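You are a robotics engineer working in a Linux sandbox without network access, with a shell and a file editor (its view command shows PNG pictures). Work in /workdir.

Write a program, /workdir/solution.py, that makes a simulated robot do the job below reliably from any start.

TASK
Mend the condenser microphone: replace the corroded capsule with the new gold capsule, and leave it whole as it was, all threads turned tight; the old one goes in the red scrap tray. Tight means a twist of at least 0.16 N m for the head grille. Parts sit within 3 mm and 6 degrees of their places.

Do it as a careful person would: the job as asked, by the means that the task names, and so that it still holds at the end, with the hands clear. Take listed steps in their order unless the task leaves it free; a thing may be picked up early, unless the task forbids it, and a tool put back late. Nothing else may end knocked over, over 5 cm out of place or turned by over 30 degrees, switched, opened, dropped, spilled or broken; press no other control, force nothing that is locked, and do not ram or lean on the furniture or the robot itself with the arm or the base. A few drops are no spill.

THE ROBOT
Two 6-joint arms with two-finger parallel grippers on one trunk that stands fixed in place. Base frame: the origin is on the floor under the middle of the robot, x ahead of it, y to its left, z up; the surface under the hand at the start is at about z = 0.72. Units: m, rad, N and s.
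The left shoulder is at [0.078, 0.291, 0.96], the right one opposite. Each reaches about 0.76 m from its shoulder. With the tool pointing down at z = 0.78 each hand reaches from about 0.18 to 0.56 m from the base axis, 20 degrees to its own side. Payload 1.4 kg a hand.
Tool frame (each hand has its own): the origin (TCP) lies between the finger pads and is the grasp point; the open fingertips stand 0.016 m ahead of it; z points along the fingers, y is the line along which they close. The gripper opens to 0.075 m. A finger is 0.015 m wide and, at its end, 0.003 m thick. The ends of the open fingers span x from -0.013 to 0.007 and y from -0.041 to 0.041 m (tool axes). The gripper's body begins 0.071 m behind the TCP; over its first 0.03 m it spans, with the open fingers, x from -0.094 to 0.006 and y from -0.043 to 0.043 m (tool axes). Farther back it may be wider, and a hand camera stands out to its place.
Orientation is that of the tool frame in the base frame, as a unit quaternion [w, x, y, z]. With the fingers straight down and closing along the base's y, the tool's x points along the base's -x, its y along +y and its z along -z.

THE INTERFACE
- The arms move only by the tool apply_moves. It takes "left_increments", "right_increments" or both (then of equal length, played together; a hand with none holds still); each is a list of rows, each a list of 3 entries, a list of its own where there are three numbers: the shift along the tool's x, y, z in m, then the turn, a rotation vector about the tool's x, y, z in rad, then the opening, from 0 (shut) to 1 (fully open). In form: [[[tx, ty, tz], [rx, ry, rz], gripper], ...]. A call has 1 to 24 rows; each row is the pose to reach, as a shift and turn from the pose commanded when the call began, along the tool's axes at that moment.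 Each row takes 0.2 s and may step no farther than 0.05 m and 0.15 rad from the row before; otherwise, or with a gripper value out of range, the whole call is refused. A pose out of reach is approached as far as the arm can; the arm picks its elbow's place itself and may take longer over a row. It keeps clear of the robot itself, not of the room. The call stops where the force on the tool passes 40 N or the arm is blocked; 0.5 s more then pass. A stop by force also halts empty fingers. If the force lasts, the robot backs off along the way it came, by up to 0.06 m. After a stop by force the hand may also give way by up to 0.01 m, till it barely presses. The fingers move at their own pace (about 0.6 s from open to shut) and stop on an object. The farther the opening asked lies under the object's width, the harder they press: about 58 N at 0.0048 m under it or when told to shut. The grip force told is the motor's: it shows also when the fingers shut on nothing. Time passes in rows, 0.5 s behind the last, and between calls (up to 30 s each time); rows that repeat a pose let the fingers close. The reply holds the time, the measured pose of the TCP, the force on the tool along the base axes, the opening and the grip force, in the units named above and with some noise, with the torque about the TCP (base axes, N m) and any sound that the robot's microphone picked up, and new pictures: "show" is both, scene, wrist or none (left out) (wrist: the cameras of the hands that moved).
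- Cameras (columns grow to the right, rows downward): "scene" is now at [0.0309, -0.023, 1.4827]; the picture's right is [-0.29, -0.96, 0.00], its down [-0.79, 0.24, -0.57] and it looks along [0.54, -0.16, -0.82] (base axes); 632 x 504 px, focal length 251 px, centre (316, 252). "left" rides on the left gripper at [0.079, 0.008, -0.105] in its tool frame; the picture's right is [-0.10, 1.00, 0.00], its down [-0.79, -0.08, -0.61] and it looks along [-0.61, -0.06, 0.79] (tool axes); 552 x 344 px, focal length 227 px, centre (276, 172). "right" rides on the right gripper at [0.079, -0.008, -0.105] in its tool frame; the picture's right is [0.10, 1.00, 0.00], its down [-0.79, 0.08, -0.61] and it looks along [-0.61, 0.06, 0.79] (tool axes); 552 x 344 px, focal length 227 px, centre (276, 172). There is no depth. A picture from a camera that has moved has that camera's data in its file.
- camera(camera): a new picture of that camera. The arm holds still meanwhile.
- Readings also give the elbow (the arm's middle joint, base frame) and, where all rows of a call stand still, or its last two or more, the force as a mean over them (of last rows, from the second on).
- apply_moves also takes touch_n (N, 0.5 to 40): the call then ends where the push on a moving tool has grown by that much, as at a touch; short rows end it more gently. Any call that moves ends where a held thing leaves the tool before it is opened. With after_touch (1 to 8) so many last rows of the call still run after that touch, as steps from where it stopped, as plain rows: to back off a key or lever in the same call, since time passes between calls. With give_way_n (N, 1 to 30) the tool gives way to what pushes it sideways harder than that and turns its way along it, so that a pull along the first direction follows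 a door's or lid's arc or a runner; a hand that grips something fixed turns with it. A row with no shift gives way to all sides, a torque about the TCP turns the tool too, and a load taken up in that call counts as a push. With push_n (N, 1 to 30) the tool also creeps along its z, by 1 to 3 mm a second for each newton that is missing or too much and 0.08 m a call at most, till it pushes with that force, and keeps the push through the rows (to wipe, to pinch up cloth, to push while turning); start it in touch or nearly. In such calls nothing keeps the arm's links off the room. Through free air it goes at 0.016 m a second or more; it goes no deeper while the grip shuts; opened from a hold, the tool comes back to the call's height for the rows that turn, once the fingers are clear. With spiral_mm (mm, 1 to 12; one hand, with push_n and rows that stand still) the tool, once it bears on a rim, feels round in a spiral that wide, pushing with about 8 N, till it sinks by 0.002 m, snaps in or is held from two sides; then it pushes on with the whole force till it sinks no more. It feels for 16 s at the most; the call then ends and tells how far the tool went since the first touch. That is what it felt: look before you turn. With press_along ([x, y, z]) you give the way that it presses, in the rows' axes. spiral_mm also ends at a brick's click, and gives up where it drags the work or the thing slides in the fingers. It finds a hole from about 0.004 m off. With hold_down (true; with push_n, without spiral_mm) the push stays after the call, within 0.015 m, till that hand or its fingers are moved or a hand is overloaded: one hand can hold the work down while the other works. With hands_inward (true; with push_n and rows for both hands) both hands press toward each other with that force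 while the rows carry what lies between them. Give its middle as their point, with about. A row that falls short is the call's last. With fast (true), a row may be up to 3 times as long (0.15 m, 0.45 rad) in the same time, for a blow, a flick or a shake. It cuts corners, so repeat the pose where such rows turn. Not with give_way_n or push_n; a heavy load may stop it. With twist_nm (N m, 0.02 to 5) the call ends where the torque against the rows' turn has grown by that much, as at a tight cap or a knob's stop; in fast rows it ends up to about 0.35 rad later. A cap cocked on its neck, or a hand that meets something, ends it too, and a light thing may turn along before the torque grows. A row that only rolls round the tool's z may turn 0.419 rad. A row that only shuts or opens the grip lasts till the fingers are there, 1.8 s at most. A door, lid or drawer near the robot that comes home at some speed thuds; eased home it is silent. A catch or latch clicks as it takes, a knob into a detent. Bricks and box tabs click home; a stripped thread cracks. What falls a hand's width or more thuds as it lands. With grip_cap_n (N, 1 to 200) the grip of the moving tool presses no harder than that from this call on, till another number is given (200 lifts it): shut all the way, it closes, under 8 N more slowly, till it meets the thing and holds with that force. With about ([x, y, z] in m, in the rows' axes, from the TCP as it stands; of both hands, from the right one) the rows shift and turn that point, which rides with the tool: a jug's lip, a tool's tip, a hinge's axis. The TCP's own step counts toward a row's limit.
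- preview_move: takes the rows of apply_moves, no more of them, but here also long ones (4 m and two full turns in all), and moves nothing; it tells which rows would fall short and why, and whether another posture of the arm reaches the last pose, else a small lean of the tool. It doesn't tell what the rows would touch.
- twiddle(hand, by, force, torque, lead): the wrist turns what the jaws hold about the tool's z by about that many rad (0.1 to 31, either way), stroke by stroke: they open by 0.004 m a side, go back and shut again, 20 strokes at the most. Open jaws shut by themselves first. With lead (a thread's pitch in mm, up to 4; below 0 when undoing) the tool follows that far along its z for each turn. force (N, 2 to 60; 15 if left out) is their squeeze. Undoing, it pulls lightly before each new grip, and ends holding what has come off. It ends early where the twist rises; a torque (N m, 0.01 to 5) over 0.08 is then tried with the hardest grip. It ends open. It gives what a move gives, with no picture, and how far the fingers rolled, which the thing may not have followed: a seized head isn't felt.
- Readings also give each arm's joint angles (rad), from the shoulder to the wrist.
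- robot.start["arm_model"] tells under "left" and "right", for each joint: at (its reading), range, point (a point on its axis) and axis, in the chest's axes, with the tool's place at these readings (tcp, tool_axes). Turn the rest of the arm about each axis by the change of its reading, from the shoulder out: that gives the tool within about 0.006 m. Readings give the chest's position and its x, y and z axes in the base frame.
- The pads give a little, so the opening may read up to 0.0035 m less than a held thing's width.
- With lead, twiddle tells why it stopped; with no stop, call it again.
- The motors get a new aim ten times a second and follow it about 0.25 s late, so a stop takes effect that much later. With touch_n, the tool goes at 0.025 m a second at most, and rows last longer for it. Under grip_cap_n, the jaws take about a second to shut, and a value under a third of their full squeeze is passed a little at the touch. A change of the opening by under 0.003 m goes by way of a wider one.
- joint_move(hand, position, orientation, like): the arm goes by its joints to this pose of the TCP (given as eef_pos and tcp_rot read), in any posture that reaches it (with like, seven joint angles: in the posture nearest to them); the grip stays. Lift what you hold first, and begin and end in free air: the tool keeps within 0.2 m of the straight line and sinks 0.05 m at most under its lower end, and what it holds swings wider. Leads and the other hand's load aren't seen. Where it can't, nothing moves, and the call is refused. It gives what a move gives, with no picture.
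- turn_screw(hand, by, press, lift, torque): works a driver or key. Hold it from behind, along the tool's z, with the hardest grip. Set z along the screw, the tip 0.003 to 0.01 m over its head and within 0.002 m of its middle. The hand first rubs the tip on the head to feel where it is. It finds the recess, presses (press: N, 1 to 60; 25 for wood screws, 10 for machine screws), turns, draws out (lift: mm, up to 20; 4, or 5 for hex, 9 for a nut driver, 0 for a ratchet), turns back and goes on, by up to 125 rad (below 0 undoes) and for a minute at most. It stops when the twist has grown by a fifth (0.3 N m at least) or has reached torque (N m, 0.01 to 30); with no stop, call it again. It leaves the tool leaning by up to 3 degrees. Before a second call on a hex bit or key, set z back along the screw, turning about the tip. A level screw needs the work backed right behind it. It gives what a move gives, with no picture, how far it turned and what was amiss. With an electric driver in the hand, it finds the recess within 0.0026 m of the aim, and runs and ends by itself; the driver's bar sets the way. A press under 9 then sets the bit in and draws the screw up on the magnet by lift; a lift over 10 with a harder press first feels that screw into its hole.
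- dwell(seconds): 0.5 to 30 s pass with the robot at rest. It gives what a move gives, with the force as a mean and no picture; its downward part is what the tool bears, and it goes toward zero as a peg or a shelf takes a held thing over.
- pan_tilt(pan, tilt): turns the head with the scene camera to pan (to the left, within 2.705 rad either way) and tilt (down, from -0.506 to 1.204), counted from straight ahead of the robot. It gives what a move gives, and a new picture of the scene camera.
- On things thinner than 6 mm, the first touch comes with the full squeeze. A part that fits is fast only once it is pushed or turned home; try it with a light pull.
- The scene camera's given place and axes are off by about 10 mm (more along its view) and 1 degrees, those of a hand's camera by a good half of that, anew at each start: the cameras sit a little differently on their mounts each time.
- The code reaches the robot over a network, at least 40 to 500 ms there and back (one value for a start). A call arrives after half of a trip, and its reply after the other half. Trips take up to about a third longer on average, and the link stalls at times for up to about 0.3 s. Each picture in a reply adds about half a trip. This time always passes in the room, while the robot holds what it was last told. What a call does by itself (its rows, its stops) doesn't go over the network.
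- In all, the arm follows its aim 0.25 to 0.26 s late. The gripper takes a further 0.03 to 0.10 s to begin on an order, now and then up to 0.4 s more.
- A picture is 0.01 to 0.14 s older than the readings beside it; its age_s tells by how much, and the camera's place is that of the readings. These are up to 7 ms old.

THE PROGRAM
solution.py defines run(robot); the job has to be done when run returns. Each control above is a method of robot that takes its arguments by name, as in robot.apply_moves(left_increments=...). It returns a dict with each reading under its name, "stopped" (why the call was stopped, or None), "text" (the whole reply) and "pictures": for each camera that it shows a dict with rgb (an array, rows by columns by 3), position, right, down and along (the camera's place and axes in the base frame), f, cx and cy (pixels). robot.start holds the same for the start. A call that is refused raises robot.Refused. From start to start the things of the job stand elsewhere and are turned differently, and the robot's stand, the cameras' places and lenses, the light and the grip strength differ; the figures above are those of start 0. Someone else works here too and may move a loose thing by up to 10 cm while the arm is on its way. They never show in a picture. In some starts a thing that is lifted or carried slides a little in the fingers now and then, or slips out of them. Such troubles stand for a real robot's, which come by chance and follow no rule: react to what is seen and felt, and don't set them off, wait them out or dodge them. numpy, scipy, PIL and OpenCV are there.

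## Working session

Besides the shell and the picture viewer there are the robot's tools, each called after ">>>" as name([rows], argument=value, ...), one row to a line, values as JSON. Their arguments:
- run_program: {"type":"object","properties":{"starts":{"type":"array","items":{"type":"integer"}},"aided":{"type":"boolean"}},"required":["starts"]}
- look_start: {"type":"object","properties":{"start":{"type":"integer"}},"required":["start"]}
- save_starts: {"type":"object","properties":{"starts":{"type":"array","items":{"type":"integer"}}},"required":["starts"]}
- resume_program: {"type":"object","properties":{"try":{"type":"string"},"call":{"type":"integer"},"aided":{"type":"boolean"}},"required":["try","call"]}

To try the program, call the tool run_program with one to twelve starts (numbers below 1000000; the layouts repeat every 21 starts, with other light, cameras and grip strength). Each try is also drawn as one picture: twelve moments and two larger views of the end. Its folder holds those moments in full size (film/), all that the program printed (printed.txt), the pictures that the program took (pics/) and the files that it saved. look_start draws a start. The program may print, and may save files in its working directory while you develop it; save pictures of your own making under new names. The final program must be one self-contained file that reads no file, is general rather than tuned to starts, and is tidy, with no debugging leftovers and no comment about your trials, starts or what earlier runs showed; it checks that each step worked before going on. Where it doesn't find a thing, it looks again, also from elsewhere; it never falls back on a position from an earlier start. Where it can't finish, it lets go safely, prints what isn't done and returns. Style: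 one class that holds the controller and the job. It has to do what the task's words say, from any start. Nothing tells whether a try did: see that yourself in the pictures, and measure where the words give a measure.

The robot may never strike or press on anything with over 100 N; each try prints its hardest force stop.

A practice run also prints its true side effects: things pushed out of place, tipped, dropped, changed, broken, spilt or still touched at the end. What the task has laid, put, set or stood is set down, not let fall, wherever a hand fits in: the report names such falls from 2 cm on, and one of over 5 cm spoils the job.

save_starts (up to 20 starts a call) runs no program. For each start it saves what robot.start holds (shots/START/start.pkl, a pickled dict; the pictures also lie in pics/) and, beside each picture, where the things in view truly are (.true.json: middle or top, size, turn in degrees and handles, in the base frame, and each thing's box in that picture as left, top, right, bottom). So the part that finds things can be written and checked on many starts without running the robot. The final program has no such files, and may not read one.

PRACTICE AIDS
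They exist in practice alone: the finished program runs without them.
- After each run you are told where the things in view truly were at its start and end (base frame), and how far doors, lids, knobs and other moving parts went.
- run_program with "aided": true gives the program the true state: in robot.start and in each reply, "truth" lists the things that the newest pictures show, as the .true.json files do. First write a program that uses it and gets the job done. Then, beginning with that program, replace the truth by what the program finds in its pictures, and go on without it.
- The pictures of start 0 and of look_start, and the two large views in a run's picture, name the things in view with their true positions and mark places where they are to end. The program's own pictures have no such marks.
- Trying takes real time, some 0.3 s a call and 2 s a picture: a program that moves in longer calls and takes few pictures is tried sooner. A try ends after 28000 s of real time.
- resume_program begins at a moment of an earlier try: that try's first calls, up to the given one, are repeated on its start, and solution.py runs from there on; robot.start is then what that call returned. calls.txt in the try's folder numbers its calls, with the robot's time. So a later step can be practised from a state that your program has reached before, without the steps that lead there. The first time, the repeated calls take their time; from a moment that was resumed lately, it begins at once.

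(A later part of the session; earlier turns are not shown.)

```bash
cd /workdir; cut -c1-230 runs/020_start0/dev.txt
```

```text
[14 t=46] search microphone 13 (np.float64(0.82), array([0.3401, 0.1272, 0.7178]), 'T[0.328, 0.123, 0.777] y-42.0 t0 d[12.8  4.2 -2.7] yaw-7 tilt0.8')
[14 t=46] search gold capsule 13 (np.float64(0.75), array([0.4561, 0.0925, 0.7494]), 'T[0.444, 0.087, 0.744] y-42.0 t0 d[12.1  5.5 -2.1] yaw137 tilt0.1')
[14 t=46] search_tray  -> True
[14 t=46] SURVEY 0.7177223664688661 mic T[0.328, 0.123, 0.777] y-42.0 t0 d[12.7  4.2 -2.8] yaw-7 tilt0.8 gold [0.4561 0.0925 0.7494] tray [ 0.456  -0.24    0.7177] cpu 6
[14 t=46] == ADVANCE [('micr', 'table', False), ('gril', 'thread', False), ('corr', 'mic', False), ('gold', 'table', False)] cpu 6
[14 t=46] unscrew
[14 t=46]  straddle left
[14 t=46]   take_over left
[15 t=56]   go  0.075   p [0.2971 0.1531 0.9199] z [-0.019 -0.012 -1.   ] dq [  7  18 -17 -22  20  17] roll -0.017 F [-3.6, 2.6, -1.3] w 0.075
[16 t=57]   track microphone True sup 0.90 moved [-1.4 -2.1 -0.3] T[0.328, 0.123, 0.777] y-42.0 t0 d[11.1  2.1 -3.1] yaw1 tilt0.6
[17 t=60]   come_down  0.075    p [0.3017 0.1467 0.841 ] z [-0.005 -0.011 -1.   ] dq [ 2 -2 -4 -3 12  5] roll -0.005 F [-0.7, 0.4, 0.1] w 0.075
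[18 t=61]   track microphone True sup 0.90 moved [0.  0.2 0.1] T[0.328, 0.123, 0.777] y-42.0 t0 d[11.   2.5 -2.9] yaw-2 tilt0.5
[20 t=72]   settle  miss [-0.4  0.2  0.1]  p [0.3021 0.1482 0.8398] z [-0.001 -0.001 -1.   ] dq [ 0 -7 -2  0  2  2] roll -0.002 F [0.7, 0.1, -0.3] w 0.075
[21 t=74]  roll  -1.9   p [0.371  0.1573 0.8397] z [ 0.002  0.001 -1.   ] dq [  0  -7  -2   2  -1 -92] roll -1.808 F [1.2, -0.7, -0.8] w 0.075
[22 t=77]  grasp grille   p [0.3734 0.1546 0.8399] z [ 0.001  0.001 -1.   ] dq [  0  -7  -1   0  -1 -10] roll -1.89 F [-0.5, -0.8, 0.4] w 0.0492
[24 t=84]  roll  1.9   p [0.329  0.0839 0.84  ] z [ 0.001  0.005 -1.   ] dq [ 0 -6 -1 -3 -4 46] roll 1.854 F [2.2, -1.9, 2.3] w 0.0492
[26 t=88]  roll  -1.9   p [0.3721 0.1569 0.8407] z [ 0.002  0.006 -1.   ] dq [ -1  -6  -1  -3  -6 -55] roll -1.845 F [-0.6, 0.7, -1.0] w 0.075
[27 t=91]  grasp grille   p [0.3735 0.155  0.8408] z [ 0.003  0.006 -1.   ] dq [ -1  -6   0  -3  -6 -12] roll -1.888 F [-0.2, 0.2, 0.1] w 0.0492
[29 t=98]  roll  1.9   p [0.3283 0.084  0.8404] z [ 0.001  0.007 -1.   ] dq [-2 -5  0 -6 -6 46] roll 1.854 F [3.6, -2.1, 2.9] w 0.0492
[31 t=103]  roll  -1.9   p [0.3719 0.1561 0.841 ] z [ 0.002  0.01  -1.   ] dq [ -4  -5   0  -7  -9 -41] roll -1.859 F [0.6, -1.0, 1.1] w 0.075
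[32 t=106]  grasp grille   p [0.373  0.1544 0.8411] z [ 0.004  0.007 -1.   ] dq [ -5  -5  -1  -3  -8 -13] roll -1.887 F [1.2, -0.5, 0.3] w 0.0492
[34 t=113]  roll  1.9   p [0.3295 0.0836 0.8407] z [ 0.004  0.007 -1.   ] dq [-3 -5  1 -5 -8 32] roll 1.868 F [1.6, -0.2, -0.4] w 0.0492
[36 t=117]  roll  -1.9   p [0.3711 0.1584 0.8415] z [ 0.005  0.01  -1.   ] dq [ -2  -4   0  -6 -11 -93] roll -1.807 F [0.4, 0.2, 0.1] w 0.075
[37 t=120]  grasp grille   p [0.3742 0.1554 0.8415] z [ 0.007  0.009 -1.   ] dq [ -2  -5   1  -4 -11 -10] roll -1.89 F [-1.5, 0.9, 0.3] w 0.0493
[39 t=127]  roll  1.9   p [0.3284 0.0841 0.841 ] z [ 0.001  0.009 -1.   ] dq [-3 -4  1 -9 -8 45] roll 1.855 F [2.5, -1.5, 1.1] w 0.0493
[41 t=132]  roll  -1.9   p [0.3706 0.1587 0.8417] z [ 0.002  0.01  -1.   ] dq [ -1  -4   1  -9  -9 -94] roll -1.806 F [2.2, -0.5, -0.5] w 0.075
[42 t=134]  grasp grille   p [0.3734 0.1554 0.8416] z [ 0.005  0.008 -1.   ] dq [ -2  -3  -1  -5  -9 -10] roll -1.89 F [1.6, -0.4, -1.0] w 0.0491
[44 t=142]  roll  1.9   p [0.3298 0.0848 0.841 ] z [ 0.005  0.007 -1.   ] dq [ 1 -4  1 -5 -8 50] roll 1.85 F [1.9, 0.0, 0.7] w 0.0491
[46 t=146]  roll  -1.9   p [0.3723 0.157  0.8418] z [ 0.005  0.009 -1.   ] dq [ -2  -4   1  -6 -10 -57] roll -1.843 F [0.1, -0.6, 0.0] w 0.075
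[47 t=149]  grasp grille   p [0.3736 0.155  0.8417] z [ 0.007  0.008 -1.   ] dq [ -4  -3  -1  -3 -11 -12] roll -1.888 F [0.7, 0.0, -0.1] w 0.049
[48 t=153]  roll  0.0   p [0.3034 0.1519 0.8418] z [ 0.002  0.009 -1.   ] dq [ 0 -3  1 -9 -9 49] roll -0.049 F [0.6, -0.9, 3.0] w 0.049
[49 t=155]  comes_free   True p [0.3021 0.1517 0.8543] z [-0.     0.012 -1.   ] dq [ -2  -9  -7   3   1 -13] roll -0.035 F [0.6, -0.9, -1.3] w 0.049
[50 t=158]  lift 0.068   p [0.3017 0.1528 0.9206] z [-0.002  0.014 -1.   ] dq [  1  -7 -10   5   0   2] roll -0.036 F [0.1, 0.3, -1.0] w 0.049
[51 t=159]  hold grille sup 0.71 [-47.9  -0.8  -7.5] up [-0.033  0.003 -0.999] T[0.326, 0.126, 0.935] y63.0 t1 d[15.6  0.3 -7.4] yaw0 tilt2.5
[51 t=159]  track microphone True sup 0.71 moved [-0.4  1.6  1.2] T[0.329, 0.124, 0.777] y-41.0 t0 d[ 9.7  3.  -1.7] yaw-2 tilt0.6
[51 t=159]  rider corroded capsule True sup 0.82 rel [ -0.   -0.  137.7] T[0.329, 0.124, 0.85] y-41.0 t0 d[10.3  3.4 -1. ] yaw134 tilt0.7
[51 t=159] == ADVANCE [('micr', 'table', False), ('gril', 'hand', False), ('corr', 'mic', False), ('gold', 'table', False)] cpu 7
[51 t=159] set_down left 
[52 t=163]  go    p [0.2742 0.3196 0.8037] z [ 0.03 -0.01 -1.  ] dq [-11  19   3 -23 -15 -17] roll -0.916 F [-0.8, -1.1, 1.4] w 0.049
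[52 t=163]  land left  table
[53 t=166]   come_down  0.045    p [0.2681 0.3193 0.7499] z [ 0.014 -0.016 -1.   ] dq [ -9   0 -18   2  -8  -8] roll -0.925 F [-2.0, 0.9, 0.0] w 0.049
[54 t=167]   hold grille sup 0.74 [-45.6  -0.6 -10. ] up [-0.009  0.001 -1.   ] T[0.284, 0.281, 0.765] y40.0 t2 d[ 9.5  0.6 -4.1] yaw-22 tilt0.7
[55 t=170]   lower 0.0136   p [0.2564 0.321  0.7405] z [-0.05  -0.012 -0.999] dq [ -4  35  -8 -14  -8  -7] roll -0.925 F [-4.0, -1.7, 9.9] w 0.049
[56 t=172]   let_go table 0.07   p [0.2525 0.321  0.7373] z [-0.069 -0.011 -0.998] dq [ -5  16  -7 -14  -8  -8] roll -0.925 F [-1.8, -0.5, 1.3] w 0.07
[57 t=174]   lift 0.075   p [0.2569 0.3211 0.8134] z [-0.053 -0.01  -0.999] dq [-1 -3  2  8 -1  1] roll -0.925 F [-0.7, 0.1, 0.6] w 0.07
[58 t=176]  track grille True sup 0.90 moved [-1.9  0.7  1.7] T[0.273, 0.281, 0.753] y40.0 t0 d[ 7.5  3.1 -1.6] yaw-20 tilt0.7
[58 t=176] == ADVANCE [('micr', 'table', False), ('gril', 'table', False), ('corr', 'mic', False), ('gold', 'table', False)] cpu 8
[58 t=176] plan left corroded capsule in_tray (np.float64(2.22), array([-0.002,  0.   ,  0.006]), array([ 0.1,  0. , -1. ])) 2.4s
[58 t=176] take_over left
[58 t=176] pick left corroded capsule 
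[59 t=183]  go  0.054   p [0.3413 0.1311 0.9248] z [-0.053 -0.068 -0.996] dq [  8  16 -18  20 -15  13] roll 1.122 F [-3.0, 1.3, -0.3] w 0.0536
[60 t=184]  track microphone True sup 0.85 moved [-1.6 -0.2  1.3] T[0.329, 0.124, 0.777] y-41.0 t0 d[ 8.4  2.5 -0.5] yaw-2 tilt0.9
[60 t=184]  rider corroded capsule True sup 0.90 rel [  0.2   0.2 137. ] T[0.329, 0.124, 0.85] y-41.0 t0 d[ 9.7  2.6 -0.5] yaw139 tilt1.4
[61 t=188]  come_down  0.06   p [0.3375 0.1288 0.8633] z [-0.084 -0.069 -0.994] dq [  1   0  -8  -1 -13  10] roll 1.204 F [0.9, -0.6, -0.2] w 0.0536
[62 t=189]  track microphone True sup 0.86 moved [ 1.5 -0.3  1.2] T[0.329, 0.124, 0.777] y-41.0 t0 d[9.6 2.2 0.8] yaw1 tilt0.6
[62 t=189]  rider corroded capsule True sup 0.89 rel [  0.4   0.4 135.2] T[0.329, 0.124, 0.85] y-41.0 t0 d[10.6  2.2 -1.1] yaw140 tilt1.7
[64 t=200]  settle  0.0015 2 miss [-0.3  0.5 -1.3]  p [0.3394 0.1248 0.864 ] z [-0.086 -0.09  -0.992] dq [-1 -1 -6  2 -1  1] roll 1.222 F [-0.7, 0.5, -0.9] w 0.0536
[65 t=201]  track microphone True sup 0.87 moved [-0.2 -0.   0.3] T[0.329, 0.124, 0.777] y-41.0 t0 d[9.4 2.2 1.1] yaw1 tilt0.7
[65 t=201]  rider corroded capsule True sup 0.91 rel [  0.3   0.4 135. ] T[0.329, 0.124, 0.85] y-41.0 t0 d[10.5  2.2 -0.9] yaw140 tilt2.0
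[65 t=201]  badge -131
[66 t=203]  grasp corroded capsule   p [0.339  0.1246 0.864 ] z [-0.087 -0.089 -0.992] dq [-3 -1 -6  1 -1  1] roll 1.222 F [0.9, 0.4, -0.6] w 0.0326
[67 t=206]   > apply_moves heard: pop
[67 t=206]  lift 0.06   p [0.34   0.1252 0.9226] z [-0.089 -0.088 -0.992] dq [ 2 -8 -4  3 -1  3] roll 1.22 F [-0.7, -0.3, -0.2] w 0.0326
[68 t=207]  hold corroded capsule sup 0.94 [-3.   0.2  7.8] up [ 0.105 -0.    -0.995] T[0.329, 0.124, 0.909] y-41.0 t0 d[11.9  2.8 -2. ] yaw140 tilt1.3
[68 t=207] scrap left 
[70 t=214]  go    p [ 0.437  -0.2169  0.8302] z [ 0.397 -0.565 -0.723] dq [  2  34 -32 -27  15 -12] roll -0.005 F [-4.9, 6.3, 1.1] w 0.0326
[71 t=215]  hold corroded capsule sup 0.91 [-2.5  0.1  7.3] up [ 0.123 -0.005 -0.992] T[0.432, -0.23, 0.822] y-144.0 t50 d[12.5  2.9 -0.1] yaw36 tilt50.8
[71 t=215]  search_tray  -> True
[71 t=215]  land left  lost
[71 t=215] !! Setback the corroded capsule cannot be put down as it is held
[71 t=215] == ADVANCE [('micr', 'table', False), ('gril', 'table', False), ('corr', 'hand', False), ('gold', 'table', False)] cpu 12
[71 t=215] set_down left 
[72 t=219]  go    p [ 0.299  -0.0606  0.8037] z [-0.063  0.103 -0.993] dq [  3 -20  -5  19  13 -12] roll -0.169 F [-0.2, -1.0, -1.5] w 0.0326
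[72 t=219]  land left  table
[73 t=222]   come_down  0.045    p [ 0.2992 -0.0602  0.768 ] z [-0.055  0.098 -0.994] dq [  1   8 -13   7   8  -9] roll -0.173 F [-4.3, 5.0, -0.8] w 0.0326
[74 t=223]   hold corroded capsule sup 0.94 [-3.2 -0.   8.1] up [ 0.103 -0.009 -0.995] T[0.29, -0.064, 0.752] y-157.0 t1 d[10.2  1.3  0.3] yaw23 tilt0.5
[75 t=226]   lower 0.0143   p [ 0.2976 -0.0569  0.7599] z [-0.064  0.115 -0.991] dq [  2  37 -12   8   7  -7] roll -0.175 F [-0.9, 2.8, 3.9] w 0.0326
[76 t=227]   let_go table 0.0525   p [ 0.2972 -0.0571  0.7599] z [-0.064  0.115 -0.991] dq [  1  38 -13   8   7  -8] roll -0.173 F [0.1, 0.9, 1.2] w 0.0526
[77 t=230]   lift 0.075   p [ 0.2986 -0.0578  0.8291] z [-0.071  0.122 -0.99 ] dq [  2 -34  27 -12   1   3] roll -0.175 F [2.4, -3.0, -0.6] w 0.0526
[78 t=231]  track corroded capsule True sup 0.92 moved [-0.3 -0.5  0.4] T[0.288, -0.06, 0.744] y-157.0 t0 d[10.   0.6  0.3] yaw23 tilt0.2
[78 t=231] == ADVANCE [('micr', 'table', False), ('gril', 'table', False), ('corr', 'table', False), ('gold', 'table', False)] cpu 12
[78 t=231] plan left corroded capsule in_tray None 2.8s
[78 t=231] plan right corroded capsule in_tray (np.float64(0.68), array([-0.002,  0.   ,  0.006]), array([ 0.1,  0. , -1. ])) 0.1s
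[78 t=231] take_over right
[80 t=241]  go    p [0.2491 0.4509 0.9801] z [ 0.177 -0.002 -0.984] dq [ -3 -21  10 -15 -13  -8] roll -0.644 F [3.6, 1.4, 1.1] w 0.0526
[93 t=284]  search microphone 13 (np.float64(0.79), array([0.3351, 0.1219, 0.7204]), 'T[0.329, 0.124, 0.777] y-41.0 t0 d[ 6.5 -2.4 -0.1] yaw0 tilt0.5')
[93 t=284] pick right corroded capsule 
[94 t=295]  go  0.054   p [ 0.2921 -0.064   0.8243] z [ 0.016 -0.084 -0.996] dq [  1  22 -16 -24  20 -20] roll -0.979 F [-1.8, -2.8, 1.2] w 0.054
[95 t=296]  track corroded capsule True sup 0.69 moved [-5.4  1.7  0.9] T[0.288, -0.06, 0.744] y-157.0 t0 d[4.6 2.3 1.2] yaw24 tilt0.1
[96 t=300]  come_down  0.06   p [ 0.2905 -0.0588  0.7609] z [ 0.029 -0.082 -0.996] dq [  0   7 -13  -3  13  -8] roll -0.985 F [-0.3, -1.1, 0.3] w 0.054
[97 t=301]  track corroded capsule True sup 0.65 moved [ 0.3 -1.  -0. ] T[0.288, -0.06, 0.744] y-157.0 t0 d[4.9 1.3 1.2] yaw23 tilt0.2
[99 t=311]  settle  0.0015 2 miss [1.3 1.1 1.7]  p [ 0.2921 -0.061   0.7572] z [ 0.035 -0.101 -0.994] dq [-1 -9 -3 -1 -1  0] roll -0.988 F [0.7, -0.3, -0.6] w 0.054
[100 t=312]  track corroded capsule True sup 0.60 moved [-0.3  0.2 -0. ] T[0.288, -0.06, 0.744] y-157.0 t0 d[4.6 1.5 1.2] yaw23 tilt0.3
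[102 t=323]  settle  0.0015 2 miss [0.2 0.6 1. ]  p [ 0.2929 -0.0603  0.7578] z [ 0.036 -0.098 -0.994] dq [ 0 -7 -2  2  0  0] roll -0.981 F [0.1, 0.4, -0.1] w 0.054
[103 t=324]  track corroded capsule True sup 0.59 moved [ 0.5 -0.4 -0.3] T[0.288, -0.06, 0.744] y-157.0 t0 d[5.  1.1 0.9] yaw23 tilt0.5
[104 t=326]  grasp corroded capsule   p [ 0.2931 -0.0603  0.7579] z [ 0.037 -0.099 -0.994] dq [ 0 -8 -1  0 -1  0] roll -0.981 F [-1.2, -0.3, 0.0] w 0.0324
[105 t=329]  lift 0.06   p [ 0.2937 -0.059   0.8164] z [ 0.039 -0.096 -0.995] dq [ -1 -11  -1   8   0   1] roll -0.983 F [0.5, 2.1, 0.1] w 0.0324
[106 t=330]  hold corroded capsule sup 0.92 [ 2.1 -0.4  0.1] up [ 0.151  0.    -0.989] T[0.288, -0.06, 0.803] y-157.0 t0 d[ 6.8 -0.4  6.1] yaw24 tilt2.7
[106 t=330] scrap right 
[108 t=337]  go    p [ 0.4572 -0.258   0.8083] z [ 0.611  0.052 -0.79 ] dq [ -4 -34  11 -24 -18  17] roll 0.007 F [4.2, 0.9, -2.1] w 0.0324
[109 t=338]  hold corroded capsule sup 0.79 [ 0.6 -0.   2. ] up [ 0.143  0.007 -0.99 ] T[0.459, -0.257, 0.8] y97.0 t44 d[ 4.3 -0.6  1.1] yaw-84 tilt46.0
[109 t=338]  search_tray  -> True
[109 t=338]  land right  lost
[110 t=341]   come_down  0.045    p [ 0.456  -0.2368  0.7556] z [ 0.626  0.094 -0.774] dq [  6  -3  -5 -14  -9   8] roll 0.015 F [-0.2, -0.3, -0.6] w 0.0324
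[111 t=342]   hold corroded capsule sup 0.79 [-1.   0.2  4.2] up [ 0.111  0.008 -0.994] T[0.459, -0.237, 0.748] y100.0 t46 d[ 5.7  1.7 -0.2] yaw-80 tilt45.7
[112 t=345]   lower 0.0094   p [ 0.4547 -0.2367  0.752 ] z [ 0.621  0.094 -0.778] dq [ 5 32 -5 -9 -8  8] roll 0.016 F [-2.6, -0.6, 4.8] w 0.0324
[113 t=346]   let_go lost 0.0525   p [ 0.4526 -0.237   0.7477] z [ 0.613  0.093 -0.785] dq [ 5 20 -4 -9 -9 10] roll 0.014 F [-1.8, -0.9, 1.6] w 0.0525
[114 t=349]   lift 0.075   p [ 0.4563 -0.237   0.8238] z [ 0.62   0.092 -0.779] dq [  1 -11   6   7  -1   0] roll 0.014 F [1.1, 0.1, 0.2] w 0.0525
[116 t=352]  lies_in_tray  -> True
[116 t=352] == ADVANCE [('micr', 'table', False), ('gril', 'table', False), ('corr', 'tray', True), ('gold', 'table', False)] cpu 23
[116 t=352] plan left gold capsule in_socket (np.float64(1.12), array([-0.002,  0.   ,  0.006]), array([-0.05,  0.  , -1.  ])) 0.2s
[116 t=352] take_over left
[117 t=356]  go    p [ 0.2481 -0.4498  0.9725] z [ 0.178 -0.014 -0.984] dq [-11  -9 -30  24 -25 -18] roll -0.604 F [1.3, 0.8, -2.3] w 0.0745
[117 t=356] pick left gold capsule 
[118 t=361]  go  0.054   p [0.4474 0.0902 0.8238] z [ 0.019  0.024 -1.   ] dq [ -2  25 -23 -15  17  11] roll 1.211 F [-6.3, 1.9, -0.4] w 0.0536
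[119 t=362]  track gold capsule True sup 0.96 moved [-0.3 -1.8 -0.5] T[0.444, 0.087, 0.744] y-42.0 t0 d[11.8  3.6 -2.6] yaw138 tilt0.3
[120 t=365]  come_down  0.06   p [0.4543 0.0876 0.7584] z [ 0.029  0.026 -0.999] dq [-1  3 -4 -3  8  9] roll 1.23 F [-3.0, 1.9, 0.2] w 0.0536
[121 t=366]  track gold capsule True sup 0.95 moved [ 0.1  0.2 -1.2] T[0.444, 0.087, 0.744] y-42.0 t0 d[11.8  3.8 -3.8] yaw138 tilt0.5
[123 t=377]  settle  0.0015 2 miss [1.7 0.  1.9]  p [0.4527 0.0892 0.7518] z [ 0.018  0.036 -0.999] dq [-3 -7 -2  1 -1  0] roll 1.228 F [0.3, 0.6, 1.0] w 0.0536
[124 t=378]  track gold capsule True sup 0.96 moved [-0.  -0.3  0.1] T[0.444, 0.087, 0.744] y-42.0 t0 d[11.8  3.6 -3.7] yaw138 tilt0.8
[126 t=389]  settle  0.0015 2 miss [-0.9 -0.3 -1.1]  p [0.4553 0.0892 0.7548] z [ 0.019  0.034 -0.999] dq [-2 -8 -1 -2 -2  1] roll 1.229 F [0.4, -0.5, -0.2] w 0.0536
[127 t=390]  track gold capsule True sup 0.95 moved [ 0.5  0.7 -0.1] T[0.444, 0.087, 0.744] y-42.0 t0 d[12.2  4.3 -3.8] yaw138 tilt1.0
[128 t=392]  grasp gold capsule   p [0.455  0.0892 0.7549] z [ 0.019  0.034 -0.999] dq [-2 -7 -3 -1 -2  1] roll 1.229 F [1.6, 0.1, -0.3] w 0.0326
[129 t=395]  lift 0.06   p [0.4555 0.089  0.8101] z [ 0.01   0.039 -0.999] dq [ -2 -27  11  -5  -2   2] roll 1.228 F [-0.6, 0.7, -1.2] w 0.0326
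[130 t=396]  hold gold capsule sup 0.92 [-1.6  0.   6.6] up [-0.051  0.002 -0.999] T[0.444, 0.087, 0.8] y-42.0 t0 d[12.4  3.3 -3.9] yaw138 tilt1.3
[130 t=396] plug_in left 
[130 t=396]  approach_mic left  0.045 0.113
[131 t=399]   go    p [0.3464 0.1211 0.9076] z [ 0.038  0.025 -0.999] dq [  5 -32  14  21   9  12] roll 1.299 F [5.1, -1.2, -1.0] w 0.0326
[132 t=400]   hold gold capsule sup 0.83 [-1.3  0.   6.2] up [-0.047  0.    -0.999] T[0.336, 0.119, 0.897] y-40.0 t2 d[11.5  3.2 -3.1] yaw139 tilt0.8
[132 t=400]   track microphone True sup 0.93 moved [-0.2  0.7 -1.2] T[0.329, 0.124, 0.777] y-41.0 t0 d[ 9.1  2.7 -0.1] yaw1 tilt0.7
[132 t=400]   badge -132
[133 t=403]   come_down  0.03    p [0.3363 0.1262 0.8802] z [ 0.027  0.032 -0.999] dq [  1   0 -10  -1   3   4] roll 1.306 F [-0.9, 0.2, -1.0] w 0.0326
[133 t=403]  enter left  0.113 0.11
[134 t=408]   settle  0.002 2 miss [ 0.9 -0.1  0.7]  p [0.3383 0.1243 0.8766] z [ 0.047  0.027 -0.999] dq [ -3  -5 -10   4  -1  -1] roll 1.311 F [0.0, -0.5, -0.3] w 0.0326
[135 t=409]   hold gold capsule sup 0.77 [-1.2 -0.   6.1] up [-0.045  0.009 -0.999] T[0.327, 0.122, 0.866] y-40.0 t2 d[12.7  3.3 -2.9] yaw140 tilt1.6
[135 t=409]   track microphone True sup 0.93 moved [ 1.6  0.4 -1.5] T[0.329, 0.124, 0.777] y-41.0 t0 d[10.6  3.2 -1.6] yaw-1 tilt0.6
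[135 t=409]   badge -130
[139 t=431]   trim 0.113 foot [  4.1  -1.3 121.1] miss [ 1.23 -0.04]  p [0.3418 0.1246 0.8774] z [ 0.061  0.029 -0.998] dq [-1 -4 -6  3 -2  0] roll 1.311 F [0.4, 0.1, -1.2] w 0.0326
[140 t=433]   lower 0.0151 foot [  0.1   0.2 110.2]  p [0.339  0.1257 0.8666] z [ 0.028  0.045 -0.999] dq [-2 33 -5  1 -2 -1] roll 1.311 F [-1.4, -0.1, 2.0] w 0.0326
[141 t=438]   wiggle  foot [ -0.3   0.4 105.7]  p [0.3389 0.1257 0.8621] z [ 0.02   0.051 -0.998] dq [-3 18 -3  4 -4 -1] roll 1.311 F [-1.2, 1.4, 1.5] w 0.0326
[142 t=440]   hold gold capsule sup 0.90 [-1.9 -0.1  7. ] up [-0.061 -0.002 -0.998] T[0.328, 0.124, 0.851] y-40.0 t1 d[12.2  3.4 -3.3] yaw140 tilt1.2
[142 t=440]   track microphone True sup 0.90 moved [-1.1  0.2  0.7] T[0.329, 0.124, 0.777] y-41.0 t0 d[ 9.6  3.3 -0.9] yaw1 tilt0.8
[143 t=442]   > apply_moves heard: snap
[143 t=442]  press 4 foot [  1.6   1.1 102.9]  p [0.3399 0.1259 0.8609] z [ 0.021  0.053 -0.998] dq [-1 31  4 -2 12  2] roll 1.311 F [-0.7, 1.1, 3.7] w 0.0326
[145 t=445]  let_go mic 0.054   p [0.3395 0.1254 0.8611] z [ 0.021  0.051 -0.998] dq [-4 -5 -8  3  1  1] roll 1.309 F [0.1, 0.1, -0.1] w 0.0536
[146 t=447]  lift 0.05   p [0.3404 0.1246 0.9124] z [ 0.023  0.05  -0.998] dq [-4 -7 -1 -1 -2  0] roll 1.309 F [1.0, -0.9, 0.5] w 0.0536
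[147 t=448]  track microphone True sup 0.90 moved [-0.  -1.3  1.6] T[0.329, 0.124, 0.777] y-41.0 t0 d[9.6 2.2 0.7] yaw0 tilt0.7
[147 t=448]  rider gold capsule True sup 0.94 rel [  0.    0.3 135.6] T[0.329, 0.124, 0.85] y-40.0 t0 d[10.4  2.1 -0.7] yaw141 tilt1.0
[147 t=448] == ADVANCE [('micr', 'table', False), ('gril', 'table', False), ('corr', 'tray', True), ('gold', 'mic', np.True_)] cpu 25
[147 t=448] plan left grille on_boss (np.float64(0.7), array([-0.008,  0.   ,  0.004]), array([-0.3 ,  0.  , -0.96])) 0.5s
[147 t=448] take_over left
[147 t=448] pick left grille 
[148 t=455]  go  0.075   p [0.2808 0.2922 0.8345] z [ 0.129 -0.252 -0.959] dq [-12  11   9 -13 -16 -16] roll -1.108 F [0.1, -1.3, 1.6] w 0.0746
[149 t=456]  track grille True sup 0.84 moved [ 1.1 -1.1  0.2] T[0.273, 0.281, 0.753] y40.0 t0 d[ 8.7  2.  -1.4] yaw-20 tilt0.9
[150 t=460]  come_down  0.075   p [0.2754 0.2916 0.7518] z [ 0.103 -0.263 -0.959] dq [ -4 -10 -11   3  -8  -7] roll -1.117 F [-0.4, -0.2, -0.8] w 0.0746
[151 t=461]  track grille True sup 0.80 moved [ 0.  -0.1 -1.4] T[0.273, 0.281, 0.753] y40.0 t0 d[ 8.7  1.8 -2.8] yaw-15 tilt1.0
[152 t=466]  settle  0.0015 2 miss [ 0.1 -0.3 -0.2]  p [0.2772 0.2908 0.7519] z [ 0.131 -0.261 -0.956] dq [ 0 -5 -7  2  0 -3] roll -1.035 F [-0.9, -0.1, -0.6] w 0.0746
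[153 t=467]  track grille True sup 0.75 moved [-0. -0. -0.] T[0.273, 0.281, 0.753] y40.0 t0 d[ 8.7  1.8 -2.8] yaw-15 tilt1.0
[154 t=470]  grasp grille   p [0.2774 0.2908 0.752 ] z [ 0.131 -0.261 -0.956] dq [ 0 -5 -7  2  0 -3] roll -1.035 F [-0.1, 0.0, 0.1] w 0.0527
[155 t=474]  lift 0.075   p [0.2791 0.2907 0.8299] z [ 0.138 -0.261 -0.955] dq [-1  3 -1 -6 -1 -2] roll -1.035 F [0.6, -0.4, -1.2] w 0.0527
[156 t=475]  hold grille sup 0.59 [-7.8 -0.1  3.6] up [-0.289 -0.004 -0.957] T[0.273, 0.281, 0.831] y40.0 t0 d[10.2  2.3 -2.2] yaw-15 tilt0.6
[156 t=475] put_on left 
[156 t=475]  approach_mic left  0.075 0.105
[157 t=479]   go    p [0.3305 0.1298 0.9363] z [ 0.273 -0.133 -0.953] dq [  5  16 -24  15  16  18] roll 0.134 F [-2.7, 2.0, -1.8] w 0.0527
[158 t=480]   hold grille sup 0.59 [-7.7  0.1  3.4] up [-0.289 -0.002 -0.957] T[0.325, 0.124, 0.938] y77.0 t1 d[13.5  2.5 -2.7] yaw21 tilt1.2
[158 t=480]   track microphone True sup 0.64 moved [0.1 0.5 1. ] T[0.329, 0.124, 0.777] y-41.0 t0 d[9.3 3.1 1.6] yaw-2 tilt0.3
[158 t=480]   badge None
[159 t=485]   come_down  0.06    p [0.3312 0.1345 0.8701] z [ 0.205 -0.19  -0.96 ] dq [ -4  -5  -5  -9 -13 -13] roll -0.229 F [0.0, -0.4, -0.8] w 0.0527
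[159 t=485]  enter left  0.105 0.1047
[160 t=490]   settle  0.002 2 miss [ 1.5 -0.8  1.3]  p [0.3326 0.1327 0.8664] z [ 0.214 -0.21  -0.954] dq [-1 -9 -8 -3  1 -1] roll -0.24 F [0.8, -1.5, -1.2] w 0.0527
[161 t=491]   hold grille sup 0.56 [-7.5  0.1  3.2] up [-0.288 -0.002 -0.958] T[0.326, 0.124, 0.868] y56.0 t1 d[12.4  3.1 -2.4] yaw-0 tilt0.7
[161 t=491]   track microphone True sup 0.89 moved [ 0.5 -0.5 -2.3] T[0.329, 0.124, 0.777] y-41.0 t0 d[ 9.9  3.  -0.7] yaw-3 tilt0.7
[161 t=491]   badge None
[162 t=497]   settle  0.002 2 miss [1.4 0.3 0.3]  p [0.3319 0.1291 0.865 ] z [ 0.282 -0.121 -0.952] dq [ -4  -6 -11  -1   1   0] roll 0.15 F [0.0, 0.7, -1.8] w 0.0527
[163 t=498]   hold grille sup 0.64 [-7.7  0.1  3.5] up [-0.291 -0.003 -0.957] T[0.328, 0.124, 0.867] y78.0 t1 d[11.8  2.  -3. ] yaw22 tilt1.0
[163 t=498]   track microphone True sup 0.80 moved [ 0.3 -0.7 -0.5] T[0.329, 0.124, 0.777] y-41.0 t0 d[10.   1.9 -1.2] yaw-5 tilt0.3
[163 t=498]   badge None
[167 t=520]   trim 0.105 foot [  3.   -1.6 112.4] miss [ 0.17 -0.12]  p [0.3336 0.128  0.866 ] z [ 0.284 -0.129 -0.95 ] dq [ 0 -5 -8 -4  0  1] roll 0.149 F [0.2, -1.0, -1.4] w 0.0527
[168 t=522]   lower 0.0117 foot [ -1.2  -0.3 102.5]  p [0.3305 0.129  0.8563] z [ 0.258 -0.112 -0.96 ] dq [-4 26 -7 -5 -2  0] roll 0.15 F [-0.8, 1.6, 0.3] w 0.0527
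[169 t=523]   hold grille sup 0.61 [-7.8  0.2  3.5] up [-0.29  -0.003 -0.957] T[0.326, 0.124, 0.858] y78.0 t0 d[12.4  1.9 -2.9] yaw22 tilt0.5
[169 t=523]   track microphone True sup 0.92 moved [-0.3  0.5 -0.4] T[0.329, 0.124, 0.777] y-41.0 t0 d[ 9.8  2.3 -1.6] yaw-2 tilt0.3
[171 t=526]  let_go mic 0.075   p [0.3307 0.1291 0.8564] z [ 0.26  -0.112 -0.959] dq [ -2  -6 -11   1   1   1] roll 0.148 F [1.0, -0.7, -0.2] w 0.0747
[172 t=530]  lift 0.075   p [0.3326 0.1287 0.9339] z [ 0.271 -0.12  -0.955] dq [ 0  1 -9  5  1  1] roll 0.147 F [-1.8, 0.0, -1.1] w 0.0747
[172 t=530] == ADVANCE [('micr', 'table', False), ('gril', 'mic', False), ('corr', 'tray', True), ('gold', 'mic', np.True_)] cpu 30
[172 t=530] screw_down
[172 t=530]  straddle left
[172 t=530]   take_over left
[173 t=532]   go  0.075   p [0.3027 0.1489 0.9193] z [ 0.036 -0.01  -0.999] dq [ -5  25 -30  24 -10 -13] roll 0.012 F [-3.4, 1.0, -1.4] w 0.0747
[174 t=533]   track microphone True sup 0.88 moved [-1.5  1.5  0.4] T[0.329, 0.124, 0.777] y-41.0 t0 d[ 8.5  3.7 -1.2] yaw-6 tilt0.5
[175 t=536]   come_down  0.075    p [0.3007 0.15   0.8422] z [ 0.012  0.002 -1.   ] dq [ -5   1 -16   7  -7  -9] roll 0.009 F [-1.1, -0.6, -0.2] w 0.0747
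[176 t=538]   track microphone True sup 0.92 moved [ 1.3 -0.1 -0. ] T[0.329, 0.124, 0.777] y-41.0 t0 d[ 9.6  3.8 -1.2] yaw0 tilt0.4
[179 t=554]   settle  miss [-0.2  0.1  1. ]  p [0.3011 0.1505 0.8406] z [-0.001 -0.001 -1.   ] dq [-2 -6 -6  5  1  0] roll -0.002 F [0.6, 0.4, -1.0] w 0.0747
[180 t=555]  roll  1.65   p [0.3166 0.0901 0.8407] z [-0.    -0.001 -1.   ] dq [-2 -6 -6  4  0 81] roll 1.569 F [0.5, 0.8, -0.8] w 0.0747
[181 t=558]  grasp grille   p [0.3212 0.0874 0.841 ] z [ 0.007 -0.006 -1.   ] dq [-2 -5 -6 13  1  8] roll 1.642 F [-0.1, -0.4, 0.3] w 0.0492
[182 t=565]  roll  -1.65   p [0.3643 0.1642 0.8404] z [ 0.004 -0.005 -1.   ] dq [ -1  -6  -6  11   2 -32] roll -1.618 F [0.1, 0.3, -0.6] w 0.0491
[184 t=569]  roll  1.65   p [0.3177 0.0894 0.8409] z [ 0.003 -0.009 -1.   ] dq [ 0 -6 -6 12  5 94] roll 1.556 F [-0.6, 1.3, -1.5] w 0.075
[185 t=572]  grasp grille   p [0.3205 0.087  0.841 ] z [ 0.004 -0.008 -1.   ] dq [-2 -6 -6 12  4  8] roll 1.642 F [-0.8, 0.5, 1.1] w 0.0491
[186 t=579]  roll  -1.65   p [0.3629 0.1632 0.8403] z [-0.001 -0.011 -1.   ] dq [ -2  -6  -5   9   9 -47] roll -1.603 F [1.9, -0.4, 0.0] w 0.0491
[188 t=583]  roll  1.65   p [0.3167 0.0879 0.8413] z [-0.001 -0.013 -1.   ] dq [-2 -6 -5 10 11 87] roll 1.563 F [0.7, 0.3, 0.4] w 0.075
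[189 t=586]  grasp grille   p [0.3207 0.0859 0.8415] z [ 0.002 -0.015 -1.   ] dq [-1 -6 -5 13 11  9] roll 1.641 F [0.8, -0.6, -0.1] w 0.0493
[190 t=593]  roll  -1.65   p [0.3615 0.1625 0.84  ] z [-0.013 -0.017 -1.   ] dq [  0  -6  -5   1  21 -27] roll -1.623 F [1.6, 0.5, 0.2] w 0.0493
[192 t=597]  roll  1.65   p [0.3158 0.0893 0.8418] z [-0.009 -0.014 -1.   ] dq [ 3 -6 -4  3 16 95] roll 1.555 F [0.9, 0.3, 0.3] w 0.075
[193 t=600]  grasp grille   p [0.3217 0.0858 0.8418] z [ 0.006 -0.018 -1.   ] dq [ 0 -5 -4 17 11 13] roll 1.637 F [0.6, 0.1, 0.7] w 0.0493
[194 t=606]  roll  -1.65   p [0.364  0.161  0.8405] z [-0.002 -0.021 -1.   ] dq [ -1  -5  -4  12  18 -26] roll -1.624 F [1.2, -0.1, -0.1] w 0.0492
[196 t=610]  roll  1.65   p [0.3189 0.087  0.8419] z [-0.001 -0.02  -1.   ] dq [ 2 -5 -4 12 17 60] roll 1.59 F [-0.8, -0.1, -0.3] w 0.075
[197 t=613]  grasp grille   p [0.3211 0.0863 0.8418] z [ 0.002 -0.016 -1.   ] dq [ 1 -7 -2 12 12 15] roll 1.635 F [-0.4, -0.1, -0.1] w 0.0492
[198 t=619]  roll  -1.65   p [0.3636 0.162  0.8405] z [-0.001 -0.02  -1.   ] dq [  1  -5  -4  12  18 -46] roll -1.604 F [1.7, -0.6, 0.2] w 0.0492
[200 t=624]  roll  1.65   p [0.3198 0.0861 0.8421] z [ 0.001 -0.019 -1.   ] dq [ 0 -5 -3 12 16 38] roll 1.612 F [1.0, -0.3, 0.9] w 0.075
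[201 t=626]  grasp grille   p [0.321  0.0854 0.8418] z [ 0.003 -0.017 -1.   ] dq [-1 -6 -3 13 13  9] roll 1.641 F [0.4, -0.5, -0.5] w 0.0495
[202 t=633]   > apply_moves stopped in row 21 (left hand): the torque grew by the amount asked; the commanded pose is now the measured one
[202 t=633]  roll  -1.65   p [0.3381 0.1638 0.8391] z [-0.021 -0.041 -0.999] dq [0 0 0 0 0 0] roll -1.096 F [0.7, -0.8, -0.2] w 0.0493
[205 t=637]  tighten   0.34338453028329113 p [0.3392 0.1645 0.839 ] z [-0.019 -0.039 -0.999] dq [-4 -6 -6  9 43 -6] roll -1.111 F [0.8, -1.8, 0.1] w 0.0493
[207 t=640]  roll  0.0   p [0.3018 0.15   0.8406] z [-0.004 -0.011 -1.   ] dq [-4 -6 -5  7 11 54] roll -0.054 F [-1.7, 0.7, -0.5] w 0.075
[208 t=643]  lift 0.075   p [0.3017 0.147  0.9169] z [-0.    -0.016 -1.   ] dq [ -1  -3  -1   3   3 -52] roll -0.003 F [1.3, -0.8, 0.8] w 0.075
[209 t=644]  track microphone True sup 0.71 moved [-5.  -6.8  0.4] T[0.323, 0.118, 0.777] y-56.0 t0 d[10.7  2.8 -0.9] yaw-2 tilt0.4
[209 t=644]  rider grille True sup 0.89 rel [  0.1   0.4 130.7] T[0.323, 0.118, 0.852] y63.0 t0 d[11.3  3.4 -1.6] yaw17 tilt0.7
[209 t=644] stand_clear
[211 t=649]  go    p [0.2455 0.4532 0.9854] z [ 0.212  0.041 -0.976] dq [  9  30 -15  13 -22 -32] roll -0.623 F [3.8, 1.6, 1.7] w 0.075
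[213 t=652]  go    p [ 0.2493 -0.4512  0.9815] z [ 0.204 -0.016 -0.979] dq [  0   5  -6   7 -10  -7] roll -0.615 F [-0.7, -0.3, -0.2] w 0.0745
[213 t=652] END cpu 31
```

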